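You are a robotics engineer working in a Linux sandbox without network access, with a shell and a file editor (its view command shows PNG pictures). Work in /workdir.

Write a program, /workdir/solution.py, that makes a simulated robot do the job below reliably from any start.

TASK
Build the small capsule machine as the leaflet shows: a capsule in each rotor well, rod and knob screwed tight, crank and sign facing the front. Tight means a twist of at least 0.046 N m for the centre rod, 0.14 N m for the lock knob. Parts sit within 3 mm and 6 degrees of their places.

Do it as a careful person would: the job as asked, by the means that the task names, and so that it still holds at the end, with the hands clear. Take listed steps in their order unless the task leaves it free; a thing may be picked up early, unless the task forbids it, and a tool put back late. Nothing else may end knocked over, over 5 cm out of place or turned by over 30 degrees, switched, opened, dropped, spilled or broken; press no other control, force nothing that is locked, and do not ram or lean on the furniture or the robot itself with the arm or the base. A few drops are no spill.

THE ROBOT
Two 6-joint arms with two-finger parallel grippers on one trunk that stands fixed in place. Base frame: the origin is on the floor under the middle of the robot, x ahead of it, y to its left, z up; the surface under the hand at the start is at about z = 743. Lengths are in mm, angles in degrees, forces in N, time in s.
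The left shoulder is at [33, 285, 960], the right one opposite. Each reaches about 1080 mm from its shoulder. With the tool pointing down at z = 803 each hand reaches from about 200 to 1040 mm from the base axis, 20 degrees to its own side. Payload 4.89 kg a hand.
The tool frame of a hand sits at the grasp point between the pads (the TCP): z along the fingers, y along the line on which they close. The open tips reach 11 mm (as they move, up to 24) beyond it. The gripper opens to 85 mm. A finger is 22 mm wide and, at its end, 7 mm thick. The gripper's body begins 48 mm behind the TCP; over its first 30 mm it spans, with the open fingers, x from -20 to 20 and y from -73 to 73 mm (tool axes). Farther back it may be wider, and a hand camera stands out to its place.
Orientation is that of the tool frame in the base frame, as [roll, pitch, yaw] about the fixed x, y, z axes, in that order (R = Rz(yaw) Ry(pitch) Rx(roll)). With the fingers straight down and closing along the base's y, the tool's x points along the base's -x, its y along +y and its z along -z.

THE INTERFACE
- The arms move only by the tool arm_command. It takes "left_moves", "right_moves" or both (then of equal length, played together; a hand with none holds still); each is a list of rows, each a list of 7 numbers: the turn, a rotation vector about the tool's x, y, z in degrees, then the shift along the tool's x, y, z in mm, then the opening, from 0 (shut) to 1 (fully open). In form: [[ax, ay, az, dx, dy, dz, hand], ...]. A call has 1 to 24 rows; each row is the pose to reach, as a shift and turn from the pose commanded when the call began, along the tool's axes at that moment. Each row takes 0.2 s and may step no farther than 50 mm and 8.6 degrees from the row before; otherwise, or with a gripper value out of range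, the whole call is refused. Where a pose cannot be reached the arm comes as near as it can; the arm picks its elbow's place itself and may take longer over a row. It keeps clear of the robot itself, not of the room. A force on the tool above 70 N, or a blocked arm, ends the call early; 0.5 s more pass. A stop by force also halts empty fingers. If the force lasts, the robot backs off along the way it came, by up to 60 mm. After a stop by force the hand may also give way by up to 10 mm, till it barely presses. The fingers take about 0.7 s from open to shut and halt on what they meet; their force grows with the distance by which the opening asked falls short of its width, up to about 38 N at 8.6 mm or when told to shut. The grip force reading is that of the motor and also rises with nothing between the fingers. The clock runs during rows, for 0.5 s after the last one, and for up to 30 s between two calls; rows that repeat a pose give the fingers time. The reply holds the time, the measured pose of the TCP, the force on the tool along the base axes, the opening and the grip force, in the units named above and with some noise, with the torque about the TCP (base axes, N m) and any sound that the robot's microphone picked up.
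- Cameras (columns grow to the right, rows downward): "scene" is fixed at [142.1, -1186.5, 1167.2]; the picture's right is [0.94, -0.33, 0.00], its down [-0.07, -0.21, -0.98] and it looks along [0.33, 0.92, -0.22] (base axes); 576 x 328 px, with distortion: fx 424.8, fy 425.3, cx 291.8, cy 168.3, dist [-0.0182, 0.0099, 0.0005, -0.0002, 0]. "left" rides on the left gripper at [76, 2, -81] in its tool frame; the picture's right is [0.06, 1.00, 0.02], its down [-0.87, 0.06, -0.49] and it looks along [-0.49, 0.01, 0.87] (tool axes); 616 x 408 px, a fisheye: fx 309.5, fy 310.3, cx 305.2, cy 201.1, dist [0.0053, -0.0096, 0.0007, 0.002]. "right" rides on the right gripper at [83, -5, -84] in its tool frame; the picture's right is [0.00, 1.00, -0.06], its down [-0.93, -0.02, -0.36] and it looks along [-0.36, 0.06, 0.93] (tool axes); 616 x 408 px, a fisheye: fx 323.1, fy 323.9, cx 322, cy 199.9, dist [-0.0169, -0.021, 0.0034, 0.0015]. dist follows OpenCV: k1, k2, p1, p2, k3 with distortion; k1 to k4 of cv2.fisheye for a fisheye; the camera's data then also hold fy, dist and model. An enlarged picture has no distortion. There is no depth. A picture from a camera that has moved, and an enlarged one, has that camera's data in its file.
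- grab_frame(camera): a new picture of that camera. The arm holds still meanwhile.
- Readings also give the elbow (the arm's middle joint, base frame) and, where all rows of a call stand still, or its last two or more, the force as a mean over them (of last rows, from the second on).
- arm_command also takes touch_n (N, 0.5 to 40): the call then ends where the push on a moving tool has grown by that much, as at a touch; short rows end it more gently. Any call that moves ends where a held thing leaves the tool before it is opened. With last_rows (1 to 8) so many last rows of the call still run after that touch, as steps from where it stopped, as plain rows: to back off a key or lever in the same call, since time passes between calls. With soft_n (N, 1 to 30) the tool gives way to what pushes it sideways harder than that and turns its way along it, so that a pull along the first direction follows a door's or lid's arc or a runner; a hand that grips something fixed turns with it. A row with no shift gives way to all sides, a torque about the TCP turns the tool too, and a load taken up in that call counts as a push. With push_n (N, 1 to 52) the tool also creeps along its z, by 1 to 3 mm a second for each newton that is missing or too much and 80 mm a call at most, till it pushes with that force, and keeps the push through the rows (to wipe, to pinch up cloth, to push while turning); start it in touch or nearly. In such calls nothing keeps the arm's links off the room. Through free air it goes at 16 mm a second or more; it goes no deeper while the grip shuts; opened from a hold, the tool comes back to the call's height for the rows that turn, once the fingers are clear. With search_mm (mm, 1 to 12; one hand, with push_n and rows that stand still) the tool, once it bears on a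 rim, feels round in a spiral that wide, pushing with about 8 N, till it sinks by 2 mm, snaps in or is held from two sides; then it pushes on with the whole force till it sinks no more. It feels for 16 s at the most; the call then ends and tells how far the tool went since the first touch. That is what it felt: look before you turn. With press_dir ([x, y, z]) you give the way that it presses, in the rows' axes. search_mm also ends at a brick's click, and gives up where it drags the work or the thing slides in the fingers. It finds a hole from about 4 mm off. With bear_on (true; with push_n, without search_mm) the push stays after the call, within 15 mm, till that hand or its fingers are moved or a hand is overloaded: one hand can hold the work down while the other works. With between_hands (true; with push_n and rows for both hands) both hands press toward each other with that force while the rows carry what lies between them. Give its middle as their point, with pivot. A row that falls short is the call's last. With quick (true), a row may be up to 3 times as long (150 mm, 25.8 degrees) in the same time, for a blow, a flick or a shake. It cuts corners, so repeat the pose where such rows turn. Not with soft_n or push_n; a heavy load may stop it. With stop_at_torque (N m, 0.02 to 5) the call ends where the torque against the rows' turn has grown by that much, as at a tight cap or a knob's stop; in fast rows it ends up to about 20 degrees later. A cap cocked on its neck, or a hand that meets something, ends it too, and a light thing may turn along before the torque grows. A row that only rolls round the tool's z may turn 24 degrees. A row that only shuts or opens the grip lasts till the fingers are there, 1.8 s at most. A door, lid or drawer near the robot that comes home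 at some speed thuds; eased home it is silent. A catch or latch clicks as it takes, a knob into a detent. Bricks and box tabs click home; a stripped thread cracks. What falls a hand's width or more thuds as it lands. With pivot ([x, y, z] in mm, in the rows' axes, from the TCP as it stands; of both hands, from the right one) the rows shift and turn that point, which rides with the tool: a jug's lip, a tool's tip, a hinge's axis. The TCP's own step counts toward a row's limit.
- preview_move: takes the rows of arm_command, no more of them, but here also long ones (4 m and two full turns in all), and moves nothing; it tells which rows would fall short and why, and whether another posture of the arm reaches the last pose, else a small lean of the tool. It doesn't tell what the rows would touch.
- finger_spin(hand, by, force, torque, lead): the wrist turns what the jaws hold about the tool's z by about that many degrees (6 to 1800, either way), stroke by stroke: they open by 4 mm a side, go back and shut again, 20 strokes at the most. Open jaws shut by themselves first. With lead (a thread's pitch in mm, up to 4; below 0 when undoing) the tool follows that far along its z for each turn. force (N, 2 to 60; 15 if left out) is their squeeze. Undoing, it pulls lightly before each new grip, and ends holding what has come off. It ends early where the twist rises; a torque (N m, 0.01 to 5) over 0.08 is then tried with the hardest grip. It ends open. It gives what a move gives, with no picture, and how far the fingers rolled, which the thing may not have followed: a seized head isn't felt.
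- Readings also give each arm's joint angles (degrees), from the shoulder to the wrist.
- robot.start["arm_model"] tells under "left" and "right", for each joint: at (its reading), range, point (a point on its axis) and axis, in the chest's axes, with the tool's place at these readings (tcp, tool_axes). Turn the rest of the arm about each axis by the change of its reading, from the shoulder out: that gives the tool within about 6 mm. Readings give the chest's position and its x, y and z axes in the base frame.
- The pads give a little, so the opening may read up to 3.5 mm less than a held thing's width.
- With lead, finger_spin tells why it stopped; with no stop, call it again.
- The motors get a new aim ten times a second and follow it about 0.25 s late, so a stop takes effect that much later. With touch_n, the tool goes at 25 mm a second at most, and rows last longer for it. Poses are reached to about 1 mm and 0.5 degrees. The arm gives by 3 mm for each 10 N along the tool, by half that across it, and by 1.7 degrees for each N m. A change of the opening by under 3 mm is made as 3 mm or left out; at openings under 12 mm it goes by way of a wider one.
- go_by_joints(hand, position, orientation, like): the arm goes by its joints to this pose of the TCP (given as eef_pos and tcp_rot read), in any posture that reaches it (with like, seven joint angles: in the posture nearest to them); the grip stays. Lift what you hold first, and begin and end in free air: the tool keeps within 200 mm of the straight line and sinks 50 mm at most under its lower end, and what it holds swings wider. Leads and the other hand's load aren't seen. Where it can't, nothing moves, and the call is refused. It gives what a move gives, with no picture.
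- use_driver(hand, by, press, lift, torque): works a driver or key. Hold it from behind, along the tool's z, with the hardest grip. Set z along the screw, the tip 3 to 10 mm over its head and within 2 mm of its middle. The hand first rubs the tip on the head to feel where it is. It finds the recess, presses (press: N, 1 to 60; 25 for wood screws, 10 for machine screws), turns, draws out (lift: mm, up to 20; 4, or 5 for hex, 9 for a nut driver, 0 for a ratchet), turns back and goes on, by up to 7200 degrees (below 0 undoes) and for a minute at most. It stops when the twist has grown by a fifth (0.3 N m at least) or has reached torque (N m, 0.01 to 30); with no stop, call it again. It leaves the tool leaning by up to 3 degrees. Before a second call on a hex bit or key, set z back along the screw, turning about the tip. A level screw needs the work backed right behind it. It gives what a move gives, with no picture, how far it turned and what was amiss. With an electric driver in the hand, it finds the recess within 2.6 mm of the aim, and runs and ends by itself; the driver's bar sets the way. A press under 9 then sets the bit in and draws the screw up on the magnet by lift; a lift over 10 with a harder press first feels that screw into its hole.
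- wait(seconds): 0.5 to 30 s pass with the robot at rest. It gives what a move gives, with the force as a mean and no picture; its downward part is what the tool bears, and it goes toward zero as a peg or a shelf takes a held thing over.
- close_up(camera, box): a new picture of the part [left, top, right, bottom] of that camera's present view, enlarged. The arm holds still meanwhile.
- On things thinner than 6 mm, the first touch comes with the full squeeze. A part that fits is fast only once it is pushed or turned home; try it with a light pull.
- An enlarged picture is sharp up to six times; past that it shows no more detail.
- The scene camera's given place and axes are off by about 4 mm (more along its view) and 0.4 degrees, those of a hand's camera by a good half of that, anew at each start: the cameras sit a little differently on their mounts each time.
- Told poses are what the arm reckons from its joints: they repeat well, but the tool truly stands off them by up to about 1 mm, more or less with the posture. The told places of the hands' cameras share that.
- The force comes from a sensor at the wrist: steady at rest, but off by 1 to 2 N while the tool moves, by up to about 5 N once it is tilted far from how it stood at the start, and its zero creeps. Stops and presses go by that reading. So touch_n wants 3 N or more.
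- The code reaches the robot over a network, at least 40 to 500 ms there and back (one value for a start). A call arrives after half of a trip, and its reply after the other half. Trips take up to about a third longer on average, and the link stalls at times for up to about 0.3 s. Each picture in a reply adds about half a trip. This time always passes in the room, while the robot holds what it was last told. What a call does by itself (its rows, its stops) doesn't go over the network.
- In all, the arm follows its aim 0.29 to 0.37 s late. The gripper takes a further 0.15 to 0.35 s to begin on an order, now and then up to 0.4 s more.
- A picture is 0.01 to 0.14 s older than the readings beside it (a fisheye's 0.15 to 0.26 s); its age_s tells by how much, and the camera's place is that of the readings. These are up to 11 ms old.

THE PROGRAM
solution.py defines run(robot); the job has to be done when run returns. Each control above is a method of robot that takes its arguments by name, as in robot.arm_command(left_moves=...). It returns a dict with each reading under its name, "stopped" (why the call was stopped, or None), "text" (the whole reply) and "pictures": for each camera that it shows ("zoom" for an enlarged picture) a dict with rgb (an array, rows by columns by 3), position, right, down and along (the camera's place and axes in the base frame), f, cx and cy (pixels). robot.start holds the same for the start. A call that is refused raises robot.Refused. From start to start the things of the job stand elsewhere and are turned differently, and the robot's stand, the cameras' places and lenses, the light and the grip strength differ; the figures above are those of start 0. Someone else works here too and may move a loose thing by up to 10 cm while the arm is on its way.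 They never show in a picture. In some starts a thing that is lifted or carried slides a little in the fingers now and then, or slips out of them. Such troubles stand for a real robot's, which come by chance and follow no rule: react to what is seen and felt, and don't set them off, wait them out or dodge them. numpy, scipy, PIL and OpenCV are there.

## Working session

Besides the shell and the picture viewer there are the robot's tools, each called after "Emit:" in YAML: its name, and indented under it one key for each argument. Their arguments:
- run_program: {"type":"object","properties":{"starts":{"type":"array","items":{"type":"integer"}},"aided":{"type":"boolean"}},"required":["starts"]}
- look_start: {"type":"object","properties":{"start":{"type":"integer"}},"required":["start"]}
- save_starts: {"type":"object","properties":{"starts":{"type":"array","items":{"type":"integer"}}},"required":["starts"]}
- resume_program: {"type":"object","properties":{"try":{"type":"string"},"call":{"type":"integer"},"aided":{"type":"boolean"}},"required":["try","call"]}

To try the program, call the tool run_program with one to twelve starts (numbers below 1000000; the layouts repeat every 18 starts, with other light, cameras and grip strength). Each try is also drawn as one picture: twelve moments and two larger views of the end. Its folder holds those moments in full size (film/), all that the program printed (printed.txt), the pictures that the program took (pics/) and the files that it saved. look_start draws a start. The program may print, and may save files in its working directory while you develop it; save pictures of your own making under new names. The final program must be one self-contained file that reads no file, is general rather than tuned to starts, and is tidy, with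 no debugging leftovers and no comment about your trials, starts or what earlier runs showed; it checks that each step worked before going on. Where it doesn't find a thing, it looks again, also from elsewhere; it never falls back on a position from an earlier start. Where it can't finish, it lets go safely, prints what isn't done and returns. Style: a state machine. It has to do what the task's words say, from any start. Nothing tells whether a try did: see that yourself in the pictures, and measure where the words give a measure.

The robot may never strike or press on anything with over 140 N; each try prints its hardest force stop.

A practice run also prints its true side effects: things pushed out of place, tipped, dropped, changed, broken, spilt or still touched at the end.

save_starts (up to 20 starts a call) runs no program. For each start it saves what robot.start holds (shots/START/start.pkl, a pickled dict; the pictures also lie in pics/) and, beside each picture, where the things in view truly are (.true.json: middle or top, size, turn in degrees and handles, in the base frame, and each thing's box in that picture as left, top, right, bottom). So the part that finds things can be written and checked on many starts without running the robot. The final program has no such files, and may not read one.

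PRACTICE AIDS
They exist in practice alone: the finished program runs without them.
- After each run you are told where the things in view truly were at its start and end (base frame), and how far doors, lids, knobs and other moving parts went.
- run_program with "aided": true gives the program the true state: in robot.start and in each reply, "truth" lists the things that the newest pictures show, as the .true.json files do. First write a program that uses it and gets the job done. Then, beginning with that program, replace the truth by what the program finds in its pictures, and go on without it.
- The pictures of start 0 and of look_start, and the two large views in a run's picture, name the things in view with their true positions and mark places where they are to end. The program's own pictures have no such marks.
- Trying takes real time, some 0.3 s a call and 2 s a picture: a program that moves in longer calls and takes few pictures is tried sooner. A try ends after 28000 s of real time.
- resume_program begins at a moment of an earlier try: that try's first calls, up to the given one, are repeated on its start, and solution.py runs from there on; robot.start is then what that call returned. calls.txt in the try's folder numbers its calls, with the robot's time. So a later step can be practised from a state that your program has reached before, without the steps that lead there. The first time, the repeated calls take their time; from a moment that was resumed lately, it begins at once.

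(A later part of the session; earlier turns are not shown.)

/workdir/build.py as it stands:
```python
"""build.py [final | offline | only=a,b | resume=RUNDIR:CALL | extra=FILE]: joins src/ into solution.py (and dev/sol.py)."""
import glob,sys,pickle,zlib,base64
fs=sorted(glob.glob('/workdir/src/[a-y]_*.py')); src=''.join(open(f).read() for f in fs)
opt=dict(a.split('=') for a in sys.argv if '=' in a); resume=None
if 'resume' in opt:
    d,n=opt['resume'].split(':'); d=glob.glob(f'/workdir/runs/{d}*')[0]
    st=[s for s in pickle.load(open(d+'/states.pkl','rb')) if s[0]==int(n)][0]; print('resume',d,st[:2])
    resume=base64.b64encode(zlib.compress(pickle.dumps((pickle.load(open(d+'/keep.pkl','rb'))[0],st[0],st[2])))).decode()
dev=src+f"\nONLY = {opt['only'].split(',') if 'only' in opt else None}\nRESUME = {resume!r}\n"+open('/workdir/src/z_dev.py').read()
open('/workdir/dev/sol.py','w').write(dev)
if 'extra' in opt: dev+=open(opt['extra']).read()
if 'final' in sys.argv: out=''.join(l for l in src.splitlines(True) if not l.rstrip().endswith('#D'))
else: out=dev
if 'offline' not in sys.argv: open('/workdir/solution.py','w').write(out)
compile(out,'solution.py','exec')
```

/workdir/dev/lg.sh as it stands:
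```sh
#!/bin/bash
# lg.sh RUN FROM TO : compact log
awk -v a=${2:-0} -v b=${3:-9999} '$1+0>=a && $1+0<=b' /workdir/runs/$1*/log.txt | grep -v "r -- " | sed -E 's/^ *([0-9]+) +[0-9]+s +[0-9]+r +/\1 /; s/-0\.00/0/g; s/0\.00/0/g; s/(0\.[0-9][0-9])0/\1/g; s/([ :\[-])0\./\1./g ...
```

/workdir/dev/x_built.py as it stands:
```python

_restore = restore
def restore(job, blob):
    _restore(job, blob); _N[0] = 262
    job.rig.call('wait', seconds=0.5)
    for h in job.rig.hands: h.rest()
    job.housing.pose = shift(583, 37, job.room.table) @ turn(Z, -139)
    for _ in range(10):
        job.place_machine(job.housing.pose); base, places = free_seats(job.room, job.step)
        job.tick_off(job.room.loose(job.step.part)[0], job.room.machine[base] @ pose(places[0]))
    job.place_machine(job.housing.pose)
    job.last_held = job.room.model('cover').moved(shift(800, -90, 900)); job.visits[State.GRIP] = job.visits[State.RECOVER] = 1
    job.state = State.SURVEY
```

Emit:
resume_program:
  try: "037_start145"
  call: 262
  aided: true

```text
start 145: the program ran to its end; ended at 729 s after 2 calls; force stops 0; side effects: wr lid is still touched; picture: runs/042_start145/film.png
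truly, at the start (base frame, mm): machine housing middle [560.0, 70.0, 795.0], turned 131.0 degrees; prize scoop middle [467.0, -95.0, 751.0], turned -166.0 degrees; coin plate middle [759.0, -243.0, 748.0], turned 141.0 degrees; capsule rotor middle [415.0, 230.0, 754.0], turned -99.0 degrees; mini capsule middle [647.0, 405.0, 753.0], turned 62.0 degrees; mini capsule middle [578.0, 321.0, 761.0], turned 93.0 degrees; mini capsule middle [579.0, 284.0, 761.0], turned -137.0 degrees; mini capsule middle [579.0, 246.0, 761.0], turned 174.0 degrees; rotor guard middle [706.0, 184.0, 749.0], turned 43.0 degrees; capsule hopper middle [781.0, 3.0, 781.0], turned -176.0 degrees; hopper cover middle [837.0, -128.0, 750.0], turned 105.0 degrees; header sign middle [597.0, -250.0, 768.0], turned 101.0 degrees; centre rod middle [580.0, 209.0, 789.0], turned 73.0 degrees; lock knob middle [507.0, 458.0, 750.0], turned -77.0 degrees; slotted holder middle [589.0, -209.0, 747.0], turned -79.0 degrees; capsule holder middle [578.0, 290.0, 747.0], turned -89.0 degrees
truly, at the end (base frame, mm): machine housing middle [580.0, 40.0, 795.0], turned -139.0 degrees; prize scoop middle [556.0, 69.0, 756.0], turned -139.0 degrees; coin plate middle [538.0, 89.0, 800.0], turned -139.0 degrees; capsule rotor middle [583.0, 37.0, 838.0], turned -140.0 degrees; mini capsule middle [559.0, 17.0, 837.0], turned 91.0 degrees; mini capsule middle [563.0, 60.0, 837.0], turned 43.0 degrees; mini capsule middle [606.0, 56.0, 837.0], turned -165.0 degrees; mini capsule middle [603.0, 14.0, 837.0], turned 163.0 degrees; rotor guard middle [583.0, 37.0, 862.0], turned 33.0 degrees; capsule hopper middle [583.0, 37.0, 865.0], turned -139.0 degrees; hopper cover middle [630.0, 6.0, 969.0], turned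 -162.0 degrees; header sign middle [597.0, -250.0, 768.0], turned 101.0 degrees; centre rod middle [583.0, 37.0, 887.0], turned 38.0 degrees; lock knob middle [507.0, 458.0, 750.0], turned -77.0 degrees; slotted holder middle [589.0, -209.0, 747.0], turned -79.0 degrees; capsule holder middle [579.0, 290.0, 747.0], turned -89.0 degrees
['clock: 721.8', 'right_eef_pos: [630.5, 6.0, 993.2]', 'right_tcp_rot: [-179.8, 0.0, -71.6]', 'right_ft_force: [1.2, 0.3, -1.1]', 'right_ft_torque: [-0.05, 0.16, 0.0]', 'right_gripper_width: 25.7', 'right_gripper_force: 72.9']
25.7 73.0 [1.2, -0.1, -1.5]
25.7 71.9 [1.0, 0.2, -1.3]
```

```bash
cd /workdir && sed -n 261,265p runs/039_start145/calls.txt; sed -i 's/job.tick_off(job.room.loose(job.step.part)\[0\], /job.tick_off(job.room.model(job.step.part), /; s/^    job.state = State.SURVEY/    job.state = State.SURVEY; job.room.things = job.room.named("leaflet") + list(job.room.machine)/; s/_N\[0\] = 262/_N[0] = 263/' dev/x_built.py && python3 build.py resume=040_start145:36 extra=dev/x_built.py only=cover
```

```text
261 716.1 s arm_command
262 720.3 s arm_command
263 721.6 s wait
264 721.8 s grab_frame
265 722.1 s grab_frame
resume /workdir/runs/040_start145 (36, 'INVENTORY')
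```

Emit:
resume_program:
  try: "039_start145"
  call: 263
  aided: true

```text
start 145: the program ran to its end; ended at 1002 s after 147 calls; force stops 0; side effects: wr lid was dropped, not set down; picture: runs/043_start145/film.png
truly, at the start (base frame, mm): machine housing middle [560.0, 70.0, 795.0], turned 131.0 degrees; prize scoop middle [467.0, -95.0, 751.0], turned -166.0 degrees; coin plate middle [759.0, -243.0, 748.0], turned 141.0 degrees; capsule rotor middle [415.0, 230.0, 754.0], turned -99.0 degrees; mini capsule middle [647.0, 405.0, 753.0], turned 62.0 degrees; mini capsule middle [578.0, 321.0, 761.0], turned 93.0 degrees; mini capsule middle [579.0, 284.0, 761.0], turned -137.0 degrees; mini capsule middle [579.0, 246.0, 761.0], turned 174.0 degrees; rotor guard middle [706.0, 184.0, 749.0], turned 43.0 degrees; capsule hopper middle [781.0, 3.0, 781.0], turned -176.0 degrees; hopper cover middle [837.0, -128.0, 750.0], turned 105.0 degrees; header sign middle [597.0, -250.0, 768.0], turned 101.0 degrees; centre rod middle [580.0, 209.0, 789.0], turned 73.0 degrees; lock knob middle [507.0, 458.0, 750.0], turned -77.0 degrees; slotted holder middle [589.0, -209.0, 747.0], turned -79.0 degrees; capsule holder middle [578.0, 290.0, 747.0], turned -89.0 degrees
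truly, at the end (base frame, mm): machine housing middle [580.0, 40.0, 795.0], turned -139.0 degrees; prize scoop middle [556.0, 69.0, 756.0], turned -139.0 degrees; coin plate middle [538.0, 89.0, 800.0], turned -139.0 degrees; capsule rotor middle [583.0, 37.0, 838.0], turned -140.0 degrees; mini capsule middle [559.0, 17.0, 837.0], turned 91.0 degrees; mini capsule middle [563.0, 60.0, 837.0], turned 43.0 degrees; mini capsule middle [606.0, 56.0, 837.0], turned -165.0 degrees; mini capsule middle [603.0, 14.0, 837.0], turned 163.0 degrees; rotor guard middle [583.0, 37.0, 862.0], turned 33.0 degrees; capsule hopper middle [582.0, 37.0, 865.0], turned -139.0 degrees; hopper cover middle [711.0, -183.0, 750.0], turned -156.0 degrees; header sign middle [597.0, -250.0, 768.0], turned 101.0 degrees; centre rod middle [583.0, 37.0, 887.0], turned 38.0 degrees; lock knob middle [507.0, 458.0, 750.0], turned -77.0 degrees; capsule holder middle [579.0, 290.0, 747.0], turned -89.0 degrees; slotted holder middle [589.0, -209.0, 747.0], turned -79.0 degrees
Not done: cover
```

```bash
cd /workdir; sed -n 262,265p runs/043_start145/calls.txt; dev/lg.sh 043_start145 0 330 150 | head -8; grep -o "r -- [A-Z_]*" runs/043_start145/log.txt | sort | uniq -c; python3 - <<'E'
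import cv2
im=cv2.imread('/workdir/runs/043_start145/film.png'); cv2.imwrite('/tmp/f43.png',im[600:])
E
```

```text
262 721.8 s arm_command
263 723.1 s wait
264 724.3 s wait
265 729.3 s arm_command
280 housing .084 ([676.74 -189.95 739.46] 14.1 .987)
296 housing .058 ([680.72 -199.79 737.97] -65.2 .987)
312 housing .075 ([705.70 -181.36 741.00] 23.7 .987)
328 housing .077 ([677.69 -187.59 739.72] -78.8 .987)
     10 r -- SURVEY
```

View /tmp/f43.png

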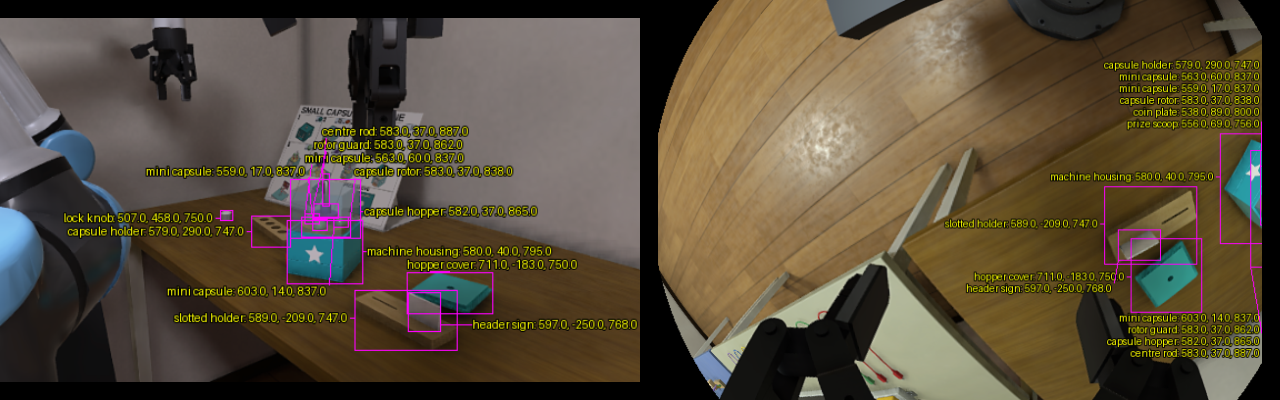

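```bash
cd /workdir && ls && wc -l src/*.py && ls runs | tail -30
```

```text
build.py
dev
pics
runs
shots
solution.py
src
start0
   337 src/a_geom.py
   164 src/b_parts.py
   231 src/c_arm.py
   277 src/d_vision.py
   314 src/e_find.py
   476 src/f_room.py
   678 src/g_job.py
   101 src/z_dev.py
  2578 total
028_start123
029_start112
030_start112
031_start112
032_start112
033_start112
034_start112
035_start132
035_start133
035_start134
035_start135
035_start136
035_start137
036_start138
036_start139
036_start140
036_start141
036_start142
036_start143
037_start144
037_start145
037_start146
037_start147
037_start148
037_start149
039_start145
040_start145
041_start145
042_start145
043_start145
```

```bash
cd /workdir && cat src/g_job.py
```

```text
# ---------------------------------------------------------------- the job

class State(enum.Enum):
    SURVEY = enum.auto()
    CALIBRATE = enum.auto()
    INVENTORY = enum.auto()
    PLAN = enum.auto()
    APPROACH = enum.auto()
    GRIP = enum.auto()
    CARRY = enum.auto()
    SET_DOWN = enum.auto()
    FLIP = enum.auto()
    SHOVE = enum.auto()
    HAND_OVER = enum.auto()
    ALIGN = enum.auto()
    TURN_OVER = enum.auto()
    INSERT = enum.auto()
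    RUN_DOWN = enum.auto()
    TIGHTEN = enum.auto()
    RELEASE = enum.auto()
    PUSH_HOME = enum.auto()
    CHECK = enum.auto()
    INSPECT = enum.auto()
    RECOVER = enum.auto()
    END = enum.auto()


TOLD_TABLE_HEIGHT = 743.0
MOST_VISITS = {State.SURVEY: 9, State.PLAN: 14, State.ALIGN: 12, State.RUN_DOWN: 10, State.PUSH_HOME: 4,
               State.INSPECT: 9, State.RECOVER: 6}  # for each step


class Job:
    def __init__(self, robot):
        self.rig = Rig(robot)
        self.room = Room(self.rig.hands, TOLD_TABLE_HEIGHT)
        self.housing = Body(SHAPES["housing"], shift(z=TOLD_TABLE_HEIGHT), 0.96, "housing")
        self.room.machine[self.housing] = np.eye(4)
        self.state, self.steps, self.visits = State.SURVEY, list(STEPS), collections.Counter()
        self.views, self.calibrated = [], False
        self.plan = self.last_held = self.taken_from = self.watcher = None
        self.handlers = {
            State.SURVEY: self.survey, State.CALIBRATE: self.calibrate, State.INVENTORY: self.inventory,
            State.PLAN: self.make_plan, State.APPROACH: self.approach, State.GRIP: self.grip,
            State.CARRY: self.bring, State.SET_DOWN: self.set_down, State.FLIP: self.flip,
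            State.SHOVE: self.make_room, State.HAND_OVER: self.hand_over, State.ALIGN: self.align,
            State.TURN_OVER: self.turn_over, State.INSERT: self.insert, State.RUN_DOWN: self.run_down,
            State.TIGHTEN: self.tighten, State.RELEASE: self.release, State.PUSH_HOME: self.push_home,
            State.CHECK: self.check, State.INSPECT: self.inspect, State.RECOVER: self.recover}

    def run(self):
        while self.state is not State.END:
            mark(self)  #D
            self.visits[self.state] += 1
            if self.visits[self.state] > MOST_VISITS.get(self.state, 20):
                break
            try:
                self.state = self.handlers[self.state]()
            except Trouble as trouble:
                print(f"{self.state.name}: {trouble}")
                log('TROUBLE', trouble)  #D
                self.state = State.RECOVER
        self.finish()

    def finish(self):
        for tidy, hand in itertools.product((self.put_down, self.park), self.rig.hands):
            with contextlib.suppress(Trouble):
                tidy(hand)
        if self.state is State.END:
            print("The machine is built.")
        else:
            print("Not done: " + (", ".join(step.part for step in self.steps) or "the last check of the scoop"))

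    @property
    def step(self):
        return self.steps[0]

    @property
    def part(self):
        return self.plan.part

    def tick_off(self, part, seat):
        """The step is done: from now on its part belongs to the machine."""
        self.room.machine[part] = pose(seat[:3, 3])
        self.steps.pop(0)
        self.visits = collections.Counter({State.INSPECT: self.visits[State.INSPECT]})

    def place_machine(self, at):
        """Stand the machine level on the table, with each part in the middle of its seat."""
        level = pose((*at[:2, 3], self.room.table)) @ turn(Z, heading(at[:3, 0]))
        for body, seat in self.room.machine.items():
            body.pose = level @ seat

    def landmarks(self):
        """The machine's parts that show clearly."""
        names = ("housing", "hopper", "cover") if self.room.built("hopper") else ("housing", "rotor")
        return [body for body in self.room.machine if body.name in names]

    # ------------------------------------------------------------ moving

    def clear_way(self, hand, goal):
        """A free way to the goal, or None; the other hand is parked if that helps."""
        room, other = self.room, hand.other
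        way = room.route(hand, goal)
        if (way is None or room.arm_gap(hand, goal) < ARM_MARGIN) and other.load is None:
            self.go(other, room.route(other, room.parking(other)))
            self.watcher = None
            way = room.route(hand, goal)
        return way

    def travel(self, hand, goal):
        self.go(hand, self.clear_way(hand, goal))

    def visit(self, hand, posts):
        """Take the open hand to the first of a few posts that it finds a way to; tells if there was one."""
        hand.opening = FULL_WIDTH
        way = first(self.clear_way(hand, post) for post in itertools.islice(posts, 0, 20, 4))
        if way:
            self.go(hand, way)
        return bool(way)

    def go(self, hand, way):
        if way is None:
            raise Trouble(f"no free way for the {hand.name} hand")
        corners = [corner for corner in way for _ in range(2)]
        stopped = self.rig.slide(hand, *corners, step=20 if hand.load else 40, settle=1)
        if not stopped and 3 < apart(hand.pose, way[-1])[0] < 30:
            stopped = self.rig.slide(hand, way[-1])
        if stopped or apart(hand.pose, way[-1])[0] > 3:
            raise Trouble(f"the {hand.name} hand did not arrive: {stopped or 'out of reach'}")

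    def park(self, hand):
        self.travel(hand, self.room.parking(hand))

    def let_go(self, hand, rise=BACK_OFF):
        hand.load = None
        self.rig.set_jaws(hand, hand.width + 9)
        self.rig.slide(hand, hand.aim @ shift(z=-rise), step=15)

    def put_down(self, hand):
        """Put what the hand holds where it was taken, or else on a free spot, or else straight down."""
        room, part = self.room, hand.load
        if part is None:
            return
        cloud = room.cloud(part)
        tools = [spot @ inverse(hand.hold) for spot in (self.taken_from, *room.places(resting(part, 0, room.table), 4))]
        tool = first(tool for tool in tools if room.allows(hand, shift(z=4) @ tool, hand.width + 9, cloud, 0))
        with contextlib.suppress(Trouble):
            if tool is not None:
                self.travel(hand, shift(z=LIFT) @ tool)
        if hand.load is not None:
            self.rig.feel(hand, shift(z=room.table - part.bottom) @ hand.aim)
            self.let_go(hand)

    def post_watcher(self):
        """Put the other hand where its camera sees the seat from the side, out of the working arm's way."""
        plan, part, hand, posts = self.plan, self.part, self.plan.hand.other, ()
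        if plan.base:
            stations = plan.stations()
            take, put = shift(z=BACK_OFF) @ plan.tool(part.pose), plan.tool(stations[0])
            busy = [take, *plan.hand.path(shift(z=100) @ take, put, 100, 45), plan.tool(stations[-1])]
            if self.step.torque:
                busy += [put @ turn(Z, angle) for angle in range(45, 360, 45)]
            target = stations[-2][:3, 3]
            own = heading(target - (put @ plan.hand.mount)[:3, 3])
            facing = heading(self.housing.pose[:3, 1])
            front = part.name in ("plate", "scoop") or part.name == "sign" and self.visits[State.RECOVER] > 0

            def cost(azimuth, dip, distance):
                behind = max(0, abs(wrap(azimuth - facing)) - 60) / 30 * front
                return np.cos(np.radians(azimuth - own)) ** 2 + behind + distance / 200 + dip / 40

            posts = self.room.viewpoints(hand, target, cost, (260, 320, 390, 470), (25, 35, 48), busy)
        self.watcher = hand if self.visit(hand, posts) else None
        if self.watcher is None:
            self.park(hand)

    # ------------------------------------------------------------ looking

    def look_from(self, hand, target, azimuths, dip, distance):
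        """Bring the camera as near as may be to one of the azimuths, a dip and a distance; tells if it got there."""
        def cost(azimuth, steep, far):
            return (np.abs(wrap(azimuth - np.array(azimuths))).min() + abs(steep - dip)) / 30 + far / 60

        return self.visit(hand, self.room.viewpoints(hand, target, cost, distance + np.array([0, 60, 130]),
                                                     (35, 50, 65, 85), [hand.other.pose]))

    def look_at_machine(self, target, hands=None):
        """Close-ups from the hands, with the machine laid on them in the first hand's reckoning."""
        self.place_machine(self.housing.pose)
        views = [self.rig.close_up(hand, target, 90) for hand in hands or (self.plan.hand, self.watcher) if hand]
        keep(self.state.name.lower() + '_' + self.step.part, views)  #D
        landmarks, centre, things = self.landmarks(), self.housing.world((0, 0, DECK)), self.room.things
        before = self.housing.pose  #D

        def lock(view, reach=6, angles=(-1.5, 0, 1.5)):
            """The share of the machine's edges that a view finds, and how the view has to move for that."""
            freedom, share = lock_on(view, landmarks, centre, things, reach, (0,), angles)
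            motion = freedom.value * (share >= 0.5)
            freedom.move_to(np.zeros(7))
            return share, motion

        locks = [lock(view) for view in views]
        if any(share < 0.7 for share, _ in locks):
            if best(locks)[0] < 0.75:
                locks += [lock(view, 18, range(-39, 40, 3)) for view in views]
            self.place_machine(about(centre, inverse(twist(best(locks)[1]))) @ self.housing.pose)
            locks = [lock(view) for view in views]
        if best(locks)[0] < 0.5:
            shot('lost_machine', views, landmarks, things)  #D
            raise Trouble("the machine is not where it was")
        freedoms = [Freedom(dict.fromkeys(self.room.machine, pose(centre)), (20, 20, 1, 0, 0, 30))]
        for view, (_, motion), spread in zip(views, locks, ((), (1.2, 1.2, 1.2, 0.15, 0.15, 0.15))):
            freedoms.append(Freedom({view: pose(centre)}, spread))
            freedoms[-1].move_to(motion)
        fit(views, landmarks, freedoms, things, (1.5, 1.2, 1.0, 0.6))
        log('machine', [s for s, _ in locks], delta(before, self.housing.pose)[[0, 1, 2, 5]], freedoms[-1].value[:3])  #D
        return views, freedoms

    def see_in_fingers(self, hand, views):
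        """Find how the load has slid between the pads; gives that freedom."""
        part = hand.load
        before = part.pose  #D
        grip = Freedom({part: hand.pose @ shift(z=15)}, (6, 0.7, 6, 0.7, 8, 0.7))
        search(views, [part], grip, turns_about(Y, range(-16, 17, 2) if part.name != "capsule" else (0,)),
               grid(10, 1.0, hand.pose[:3, 0], hand.pose[:3, 2]), self.room.things, may_stay=True)
        log('in hand', merit(views, [part], self.room.things), delta(before, part.pose))  #D
        grip.spread = (6, 1.5, 6, 1.5, 8, 1.5)
        return grip

    def see_on_seat(self, part, seat, views, outward, least=0.22):
        """Lay the part on the views near its seat; gives how far it stands proud of the seat, and its tilt."""
        part.pose = seated = self.housing.pose @ seat
        spread = (3, 3, 3) if part.name in ("capsule", "scoop") else (3, 3, 3, 1, 1, 1)
        share = search(views, [part], free(part, spread), [()], np.outer(np.arange(25), outward), self.room.things)
        log('SEATED', part.name, share, merit(views, [part], self.room.things), delta(seated, part.pose))  #D
        shot('check_' + part.name, views, [*self.landmarks(), part], self.room.things)  #D
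        off = (part.pose - seated)[:3, 3]
        if share < 0.33 or merit(views, [part], self.room.things) < least or length(np.cross(off, outward)) > 7:
            raise Trouble(f"the {part.name} is not on its seat")
        return off @ outward, apart(seated, part.pose)[1]

    # ------------------------------------------------------------ states: finding the things

    def survey(self):
        """Look over the whole table, from other places each time, and find the machine."""
        rig, room = self.rig, self.room
        for hand in rig.hands:
            hand.opening = FULL_WIDTH
        self.place_machine(self.housing.pose)
        views = self.views = [rig.frame(hand) for hand in rig.hands if room.borders is None]
        stagger = (0, -1, 1)[(self.visits[State.SURVEY] - 1) % 3]
        for ahead, aside, dip in ((820, 0.4, 60), (820, 0.9, 60), (450, 0.9, 75), (450, 0.4, 75)):
            if not self.calibrated and views:
                room.borders = table_borders(views, room.table)
            for hand in rig.hands:
                spots = [np.array([hand.base[0] + ahead + 50 * stagger, share * hand.base[1], room.table])
                         for share in np.arange(aside, 0.2, -0.1)]
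                post = room.first_allowed(hand, [hand.looking(spot, 460 / np.sin(np.radians(dip)), 20 * stagger, dip)
                                                 for spot in spots])
                if post is not None:
                    self.travel(hand, post)
                    views.append(rig.frame(hand))
        keep('survey', views)  #D
        finder, known, room.things = Finder(views, room), room.things, room.named("leaflet")
        if not room.things:
            rating, leaflet = finder.leaflet()
            log('leaflet', rating, room.borders[:, 3])  #D
            room.things += [leaflet] * int(rating > 0.2)
        settings = (5.0, 2.0) if self.calibrated else (8.0, 4.0, (8, 0, 0, 20, 0.04))
        rating, housing = best(finder.within(finder.free_cells(), self.landmarks(), 2, *settings))
        log('housing', rating, housing and (housing.pose[:3, 3], heading(housing.pose[:3, 0]), housing.scale))  #D
        if rating < 0.15:
            room.things = known or room.things
            return State.SURVEY
        room.things += room.machine
        if not self.calibrated:
            self.housing.pose, self.housing.scale = housing.pose, housing.scale
            return State.CALIBRATE
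        unturned = min((housing.pose @ turn(Z, angle) for angle in SQUARE),
                       key=lambda turned: apart(turned, self.housing.pose)[1])
        self.place_machine(unturned)
        if merit(finder.views_of(housing), self.landmarks(), room.named("leaflet")) < 0.72 * rating:
            self.place_machine(housing.pose)
        return State.INVENTORY

    def calibrate(self):
        """Measure on the housing how the cameras sit on the hands, the kit's scale and the table's height."""
        rig, room, housing = self.rig, self.room, self.housing
        target, views = housing.world((0, 0, 70)), []
        for hand in rig.hands:
            self.park(hand.other)
            for side, dip, distance in ((-85, 50, 250), (0, 85, 230), (0, 70, 450), (85, 50, 250)):
                if self.look_from(hand, target, [heading(target - hand.base) + side], dip, distance):
                    views.append(rig.close_up(hand, target, 95))
< truncated lines 298-405 >
...FF + 5), settle=0)
        rig.feel(hand, tool, step=5)
        if hand.body(tool, plan.width).bottom < part.bottom + 2 and not hand.other.load:
            tool = self.feel_ground(hand, tool)
        if apart(hand.pose, tool)[0] < 2.5:
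            rig.set_jaws(hand, plan.width - (6 if part.name == "capsule" else 12))
        log('grip', hand.width, plan.width, delta(tool, hand.pose)[:3], hand.force)  #D
        if not max(1.0, plan.width - 3.5) < hand.width < plan.width + 2:
            rig.set_jaws(hand, plan.opening)
            rig.slide(hand, tool @ shift(z=-STAND_OFF if hand.other.load else -BACK_OFF))
            raise Trouble(f"the fingers missed the {part.name}")
        seen = inverse(hand.pose) @ part.pose
        hand.take(part, pose((seen[:3, 3] - hold[:3, 3]) * (1, 0, 1)) @ hold)
        if hand.other.load:
            self.let_go(hand.other, STAND_OFF)
            if way := self.room.route(hand.other, self.room.parking(hand.other)):
                self.go(hand.other, way)
        elif plan.base and length(np.linspace(*plan.stations()[-2:], 20)[:, :3, 3] - part.pose[:3, 3]).min() < 12:
            return State.ALIGN
        else:
            rig.slide(hand, shift(z=LIFT) @ hand.aim, step=10, settle=0)
        return State.CARRY

    def bring(self):
        plan, hand = self.plan, self.plan.hand
        self.travel(hand, plan.stations()[0] @ inverse(hand.hold))
        return State.ALIGN if plan.base else State.HAND_OVER if plan.onward else State.SET_DOWN

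    def set_down(self):
        plan, hand = self.plan, self.plan.hand
        self.rig.feel(hand, shift(z=-0.5) @ plan.seat @ inverse(hand.hold))
        self.let_go(hand)
        self.part.pose = plan.seat
        return State.PLAN

    def flip(self):
        """The upturned cover is wider than the jaws: stand it on edge, turn it round and lay it down again."""
        rig, (up, down) = self.rig, flipping(self.room, self.room.loose("cover")[0])
        hand, (above, *way) = up.hand, up.low_way()
        hand.opening = up.opening
        self.travel(hand, above)
        rig.feel(hand, shift(z=-5) @ way[0], step=1, force=3)
        over_table = shift(z=hand.pose[2, 3] - way[0][2, 3] + 0.7)
        log('flip', hand.name, over_table[2, 3], up.hinge[:3, 0])  #D
        rig.slide(hand, *[over_table @ tool for tool in way], step=4)
        rig.set_jaws(hand, 0)
        log('edge', hand.width, hand.force)  #D
        if hand.width < 2:
            raise Trouble("the fingers missed the cover's edge")
        rig.feel(hand, *up.high_way(), force=15)
        rig.set_jaws(hand, 18)
        rig.feel(hand, hand.aim @ shift(z=up.radius - down.radius))
        rig.set_jaws(hand, 0)
        log('deeper', hand.width, hand.force)  #D
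        rig.slide(hand, up.hanging(), down.hanging(), step=10)
        rig.feel(hand, *[shift(z=2) @ tool for tool in down.high_way()[::-1]], force=15)
        rig.set_jaws(hand, down.opening)
        rig.slide(hand, *down.low_way()[::-1], step=4)
        return State.SURVEY

    def make_room(self):
        """Part a thing that the fingers cannot get round from what is in their way, then look again."""
        stroke = first(shove(self.room, part, self.step) for part in self.room.loose(self.step.part))
        if stroke is None:
            raise Trouble(f"no hand can bring the {self.step.part} to its seat")
        group, hand, above, behind, end = stroke
        log('shove', hand.name, behind[:3, 3], end[:3, 3], behind[:3, 2])  #D
        hand.opening = SHOVING_WIDTH
        self.travel(hand, above)
        self.rig.feel(hand, behind, step=5)
        if apart(hand.pose, behind)[0] < 3:
            self.rig.feel(hand, end, step=5, force=20)
            for body in group:
                body.pose = pose((hand.pose - behind)[:3, 3]) @ body.pose
            self.rig.slide(hand, behind, step=15)
        self.rig.slide(hand, above, step=15)
        return State.SURVEY

    def hand_over(self):
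        """Bring the free hand before the part that the other holds out, and see how the part sits there."""
        plan = self.plan = self.plan.onward
        part, hand = self.part, plan.hand
        hand.opening = plan.opening
        self.travel(hand, plan.tool(part.pose) @ shift(z=-STAND_OFF))
        self.rig.slide(hand, plan.tool(part.pose) @ shift(z=-BACK_OFF), step=20)
        views = [self.rig.close_up(h, part.middle, part.radius + 25) for h in (hand.other, hand)]
        keep('over_' + part.name, views)  #D
        self.see_in_fingers(hand.other, views)
        before = part.pose  #D
        fit(views[-1:], [part], [free(part, (0.7, 0.7, 0.7))], (), (1.5, 1, 0.7, 0.5))
        log('offered', delta(before, part.pose))  #D
        shot('over_' + part.name, views, [part])  #D
        hand.other.hold = inverse(hand.other.pose) @ part.pose
        return State.GRIP

    # ------------------------------------------------------------ states: fitting

    def align(self):
        """See how the part sits in the fingers and where its seat is, and bring it to the mouth of the seat."""
        plan, part, hand, things = self.plan, self.part, self.plan.hand, self.room.things
        if self.watcher is None:
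            self.post_watcher()
        for look in range(2):
            views, freedoms = self.look_at_machine(plan.stations()[-2][:3, 3])
            freedoms.append(self.see_in_fingers(hand, views))
            if plan.base is not self.housing:
                freedoms.append(free(plan.base, (0.3, 0.3, 0.2, 0, 0, 0.5)))
            fit(views, [*self.landmarks(), part], freedoms, things, (1.5, 1.0, 0.6, 0.5))
            shot('work_' + part.name, views, [*self.landmarks(), part], things)  #D
            hand.hold = inverse(hand.pose) @ part.pose
            if part.name == "capsule":
                hand.hold = pose(carry(inverse(hand.pose), part.middle), plan.hold[:3, :3]) @ shift(z=-plan.width / 2)
            if part.name == "sign" and look == 0 and self.hangs_wrong(views[1:]):
                return State.TURN_OVER
            if look == 0:
                self.rig.feel(hand, *[station @ inverse(hand.hold) for station in plan.stations()[:-1]], step=6)
        return State.INSERT

    def hangs_wrong(self, views):
        """Tell by its print whether the sign hangs otherwise than was thought; if so, put its model right."""
        plan, sign, hand = self.plan, self.part, self.plan.hand
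        others = [thing for thing in self.room.things if thing is not sign]

        def turned(axis):
            return sign.moved(sign.pose @ about(sign.shape.middle * sign.scale, turn(axis, 180)))

        rating, axis = best([(odds * merit(views, [turned(axis)], others), axis)
                             for axis, odds in ((Z, 0.87), (Y, 0.87), (X, 0.82))])
        log('head', merit(views, [sign], others), rating, axis)  #D
        if rating <= merit(views, [sign], others):
            return False
        sign.pose = turned(axis).pose
        hand.hold = inverse(hand.pose) @ sign.pose
        tips = about(sign.shape.middle, turn(axis, 180)) @ plan.grasp.tips
        self.plan = Plan(sign, hand, replace(plan.grasp, tips=tips), plan.opening)
        return True

    def turn_over(self):
        """Turn the sign round, or let the other hand take it by its free edge."""
        room, held = self.room, self.plan
        plan = seating(room, held, self.step, MARGINS[-1]) or handing_over(room, self.part, self.step, [held])
        if plan is None:
            raise Trouble("the sign cannot be turned over")
        self.plan = plan
        return State.CARRY

    def remaining(self):
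        """How far the part is from the end of its way in, and the direction of that way."""
        stations = self.plan.stations()
        inward = unit(stations[-1][:3, 3] - stations[-2][:3, 3])
        return (stations[-1][:3, 3] - self.part.pose[:3, 3]) @ inward, inward

    def insert(self):
        """Ease the part in, feeling round where it bears on a rim; a screw that resists a light pull has caught."""
        rig, plan, hand, step = self.rig, self.plan, self.plan.hand, self.step
        tools, near = [station @ inverse(hand.hold) for station in plan.stations()], 2.7 + step.spare
        rig.feel(hand, tools[-2], tools[-1], step=2.5, force=5)
        left, inward = self.remaining()
        log('insert', left, delta(plan.stations()[-1], self.part.pose)[:3], hand.force)  #D
        for rows, push in ((10, {"push_n": 6}), (2, {"push_n": 8, "search_mm": 3})):
            if left > near:
                rig.follow(hand, [hand.aim] * rows, press_dir=list(inward @ hand.aim[:3, :3]), **push)
                if near < self.remaining()[0] < left - 3:
                    rig.feel(hand, pose(self.remaining()[0] * inward) @ hand.aim, step=2.5, force=5)
                left, inward = self.remaining()
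                log('search' if rows == 2 else 'pushed', left, delta(plan.stations()[-1], self.part.pose), hand.force)  #D
        mouth = pose((tools[-2][:3, 3] - hand.aim[:3, 3]) @ inward * inward) @ hand.aim
        if left <= near or step.torque and rig.feel(hand, mouth, step=2, force=3):
            return State.RUN_DOWN if step.torque else State.RELEASE
        rig.slide(hand, mouth, tools[0], step=8)
        if self.visits[State.ALIGN] % 4 == 0:
            raise Trouble(f"the {step.part} does not go in")
        return State.ALIGN

    def run_down(self):
        """Spin the part down its thread till the twist begins to rise."""
        rig, plan, hand = self.rig, self.plan, self.plan.hand
        if hand.load is not None:
            hand.load, square = None, plan.tool(self.part.pose)
            if length((square - hand.pose)[:2, 3]) > 1.2 or apart(square, hand.pose)[1] > 1.5:
                rig.set_jaws(hand, hand.width + 6)
                rig.slide(hand, square, step=3)
        reply = rig.call("finger_spin", hand=hand.name, by=1800, force=20, torque=0.03, lead=1.0)
        hand.rest()
        hand.opening = plan.width + 8
        return State.TIGHTEN if reply["stopped"] else State.RUN_DOWN

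    def tighten(self):
        """Turn on to well above the twist that is asked for, pressing down so that the housing stays put."""
        rig, plan, hand, asked = self.rig, self.plan, self.plan.hand, self.step.torque
        height = plan.tool(plan.base.pose @ plan.seat)[2, 3] + 2
        rig.slide(hand, hand.rolled(shift(z=height - hand.aim[2, 3]) @ hand.aim, -140))
        unloaded, twists = hand.torque[2], []
        rig.set_jaws(hand, 0)
        if abs(hand.width - plan.width) > 3.5:
            self.let_go(hand)
            raise Trouble(f"the {self.part.name} is not on its thread")
        while hand.roll(hand.aim) < 140 and (len(twists) < 8 or max(twists[-3:]) > 0.04):
            rows = [hand.aim @ turn(Z, angle) for angle in (0, 0, 2, 4, 6, 8)]
            rig.follow(hand, rows, push_n=5 + 60 * asked)
            twists.append(hand.torque[2] - unloaded)
            log('twist', twists[-1], hand.force, hand.pose[:3, 3])  #D
            if sum(reading > 1.7 * asked + 0.05 for reading in twists[-3:]) >= 2:
                return State.RELEASE
        return State.RELEASE if np.median(twists[-5:]) > 1.2 * asked else State.RUN_DOWN

    def release(self):
        self.let_go(self.plan.hand, 100 if self.part.name in ("capsule", "guard") else BACK_OFF)
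        return State.PUSH_HOME if self.part.name == "scoop" else State.CHECK

    def push_home(self):
        """Push the scoop the rest of its way with the finger tips."""
        rig, room, housing, width = self.rig, self.room, self.housing, 20
        inward, face, cloud = housing.pose[:3, 1], housing.world((0, -74.5, 19)), room.cloud()
        homes = [pose(face, (housing.pose @ turn(X, lean))[:3, :3]) @ shift(y=-10) @ turn(Z, roll) @ POINTING_DOWN
                 @ shift(z=1 - tip_reach(width)) for lean in (20, 30, 40) for roll in (90, -90)]
        ways = [(hand, [pose(-28 * inward) @ home @ shift(z=-BACK_OFF), pose(-28 * inward) @ home, home])
                for hand in rig.hands for home in homes]
        ways.sort(key=lambda way: sum(apart(way[0].pose, way[1][0])))
        for hand, (above, before, home) in ways:
            if (all(room.allows(hand, tool, width, cloud, 2) for tool in (above, before))
                    and room.allows(hand, home, width, cloud[cloud[:, 2] > face[2] + 15], 1)):
                hand.opening = width
                self.travel(hand, above)
                rig.slide(hand, before, step=15)
                rig.feel(hand, pose(inward) @ home, step=2, force=3)
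                log('push', (hand.pose[:3, 3] - home[:3, 3]) @ inward)  #D
                rig.slide(hand, before, above, step=15)
                return State.INSPECT if room.built("scoop") else State.CHECK
        raise Trouble("no hand can push the scoop home")

    def check(self):
        part, plan = self.part, self.plan
        seat = self.room.machine[plan.base] @ plan.seat
        part.pose = self.housing.pose @ seat
        views, _ = self.look_at_machine(part.pose[:3, 3])
        proud, tilt = self.see_on_seat(part, seat, views, -self.remaining()[1])
        if (proud > 2.5 or tilt > 5) and not self.step.torque:
            return State.PUSH_HOME if part.name == "scoop" else State.PLAN
        self.tick_off(part, seat)
        return State.PLAN

    def inspect(self):
        """Look into the scoop's bay from the side: nothing holds the scoop there, and from above it does not show."""
        room, step = self.room, first(step for step in STEPS if step.part == "scoop")
        room.forget("scoop")
        self.steps = [step] + [other for other in self.steps if other is not step]
        scoop, seat = room.model("scoop"), pose(np.array(step.seats[0]) * room.scale)
        face, inward = self.housing.world((0, -70, 25)), self.housing.pose[:3, 1]
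        for hand in sorted(self.rig.hands, key=lambda hand: hand.base @ inward):
            self.park(hand.other)
            if self.look_from(hand, face, heading(inward) + np.array([-60, 60]), 35, 260):
                views, _ = self.look_at_machine(face, [hand])
                proud, _ = self.see_on_seat(scoop, seat, views, -inward, least=0.32)
                room.things.append(scoop)
                self.tick_off(scoop, seat)
                return State.PUSH_HOME if proud > 2.2 else State.PLAN if self.steps else State.END
        raise Trouble("no camera gets a view of the scoop")

    def recover(self):
        """Empty the hands and draw them clear, to look at everything anew."""
        room = self.room
        for hand in self.rig.hands:
            self.put_down(hand)
            if room.gap(hand, hand.pose, FULL_WIDTH, room.cloud()) < 3:
                self.rig.feel(hand, hand.aim @ shift(z=-BACK_OFF), step=5)
        for hand in self.rig.hands:
            if hand.body().bottom > room.table + 200 and not room.route(hand, room.parking(hand)):
                self.rig.swing(hand, room.parking(hand))
        return State.SURVEY


def run(robot):
    Job(robot).run()
```

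```bash
cd /workdir && sed -n 296,408p src/g_job.py
```

```text
                if self.look_from(hand, target, [heading(target - hand.base) + side], dip, distance):
                    views.append(rig.close_up(hand, target, 95))
        keep('calib', views)  #D
        locks = {view: lock_on(view, [housing], target, (), 12, range(-20, 21, 4), (0,)) for view in views}
        views = [view for view, (_, share) in locks.items() if share > 0.55]
        log('locks', [share for _, share in locks.values()])  #D
        if any(sum(view.hand is hand for view in views) < 2 for hand in rig.hands):
            return State.SURVEY
        housing.pose = max((housing.pose @ turn(Z, angle) for angle in SQUARE),
                           key=lambda turned: merit(views, [housing.moved(turned)], ()))
        postures = [locks[view][0] for view in views]
        for posture in postures:
            posture.spread = (0.35, 0.35, 0.35, 0.1, 0.1, 0.1)
        mounts = [Freedom({view: view.pose for view in views + self.views if view.hand is hand},
                          (2, 2, 5, 0.25, 0.25, 0.25)) for hand in rig.hands]
        share = fit(views, [housing], [free(housing, (9, 9, 9, 0, 0, 5, 0.04)), *mounts, *postures], (),
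                    (1, 1, 1, 0.7, 0.5))
        log('calib', share, housing.scale, housing.pose[:3, 3], [m.value[:6] for m in mounts], heading(housing.pose[:3, 0]))  #D
        if share < 0.6:
            return State.SURVEY
        for hand, mount in zip(rig.hands, mounts):
            hand.mount_error = twist(mount.value)
        room.table, room.scale, self.calibrated = housing.pose[2, 3], housing.scale, True
        return State.INVENTORY

    def seek(self, part, count):
        """Look closely round the place where a part was last held, and find it wherever it has landed."""
        room, spot = self.room, np.r_[part.middle[:2], self.room.table]
        hand = min(self.rig.hands, key=lambda hand: length(hand.base - spot))
        for side, dip in ((-70, 65), (0, 85), (70, 65)):
            if self.look_from(hand, spot, [heading(spot - hand.base) + side], dip, 360):
                self.views.append(self.rig.close_up(hand, spot, SCATTER + 20))
        keep('seek_' + part.name, self.views)  #D
        base, places = free_seats(room, self.step) if self.visits[State.ALIGN] else (None, ())
        Finder(self.views, room).add(part.name, count, spot, [base.pose @ pose(place) for place in places])

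    def inventory(self):
        room, finder = self.room, Finder(self.views, self.room)
        needed = collections.Counter(KIT) - collections.Counter(body.name for body in room.machine)
        lost = self.last_held.name if self.visits[State.GRIP] else None
        for name in sorted(needed, key=lambda name: name == lost):
            if name == lost:
                self.seek(self.last_held, needed[name])
            else:
                finder.add(name, needed[name])
        audit(self)  #D
        self.views = []
        missing = [name for name, count in needed.items() if len(room.loose(name)) < count]
        if missing:
            print("Not seen: " + ", ".join(missing))
        return State.SURVEY if missing and self.visits[State.SURVEY] < 2 else State.PLAN

    def make_plan(self):
        self.place_machine(self.housing.pose)
        if not self.steps:
            return State.INSPECT
        if not self.room.loose(self.step.part):
            return State.INSPECT if self.step.part == "scoop" else State.SURVEY
        plan = first(plans_for(self.room, self.steps, self.visits[State.SET_DOWN] < 2))
        if plan is None:
            return State.FLIP if flipping(self.room, self.room.loose(self.step.part)[0]) else State.SHOVE
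        log('plan', plan.part.name, plan.hand.name, 'seat' if plan.base else 'over' if plan.onward else plan.seat[:2, 3], plan.grasp.cost, plan.opening, plan.way[-1])  #D
        self.plan = plan
        return State.APPROACH

    # ------------------------------------------------------------ states: taking and carrying

    def approach(self):
        """Hover over the part and see exactly how it lies."""
        plan, part, hand, things = self.plan, self.part, self.plan.hand, self.room.things
        self.post_watcher()
        views, face, fallen = [], heading(part.pose[:3, 1]), part.name in TILTS and self.visits[State.RECOVER] > 0
        doubtful = fallen or part.pose[2, 2] < 0.99 or part.name == "sign"
        if doubtful and self.look_from(hand, part.middle, (face, face + 180), 55, 200):
            views.append(self.rig.close_up(hand, part.middle, part.radius + 25))
        hand.opening = plan.opening
        self.travel(hand, plan.tool(part.pose) @ shift(z=-BACK_OFF))
        views.append(self.rig.close_up(hand, part.middle, part.radius + 25))
        keep('hover_' + part.name, views)  #D
        rated = settle(views, [part], things, 10, 1.2, (0.7, 0, 0, 20), (0,) * (len(views) == 1), 1.0, fallen, fallen)
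        rating, seen = best([(1.1 * rated[0][0], rated[0][1]), *rated])
        expected, part.pose = part.pose, seen.pose
        share = fit(views[-1:], [part], [free(part, (0.3, 0.3, 0.1, 0, 0, 0.3))], things, (1, 0.7, 0.5))
        log('hover', [r for r, _ in rated], share, delta(expected, part.pose))  #D
        shot('hover_' + part.name, views, [part], things)  #D
        if rating < 0.2 or share < 0.35:
            self.room.misses.append(part.moved(expected))
            part.pose = expected
            raise Trouble(f"the {part.name} is not where it was")
        self.taken_from = part.pose
        return State.GRIP if apart(expected, part.pose)[1] < 30 else State.PLAN

    def feel_ground(self, hand, tool):
        """Touch what the part lies on and correct the tool's pose; for a flat part, both tips are to bear on it."""
        rig, part, unloaded = self.rig, self.part, hand.torque
        if rig.feel(hand, shift(z=part.bottom - 5 - hand.body().bottom) @ hand.aim, step=0.7, force=3):
            for angle in (0, 0.6, 0.35, 0.2) if np.ptp(part.skin[:, 2]) < 6 else ():
                levelling = turn(X, angle * np.sign((hand.torque - unloaded) @ tool[:3, 0]))
                log('level', (hand.torque - unloaded) @ tool[:3, 0], hand.force[2])  #D
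                rig.slide(hand, hand.aim @ levelling @ shift(z=angle or 0.8))
                tool = tool @ levelling @ shift(z=0.45)
            tool = shift(z=min(2.0, hand.body().bottom - part.bottom)) @ tool
        rig.feel(hand, tool, force=8)
        return tool

    def grip(self):
        """Shut the fingers on the part and lift it."""
        rig, plan, part, hand = self.rig, self.plan, self.part, self.plan.hand
        hold, tool, self.last_held = plan.hold, plan.tool(part.pose), part
        rig.slide(hand, tool @ shift(z=-BACK_OFF + 5), settle=0)
        rig.feel(hand, tool, step=5)
        if hand.body(tool, plan.width).bottom < part.bottom + 2 and not hand.other.load:
            tool = self.feel_ground(hand, tool)
```

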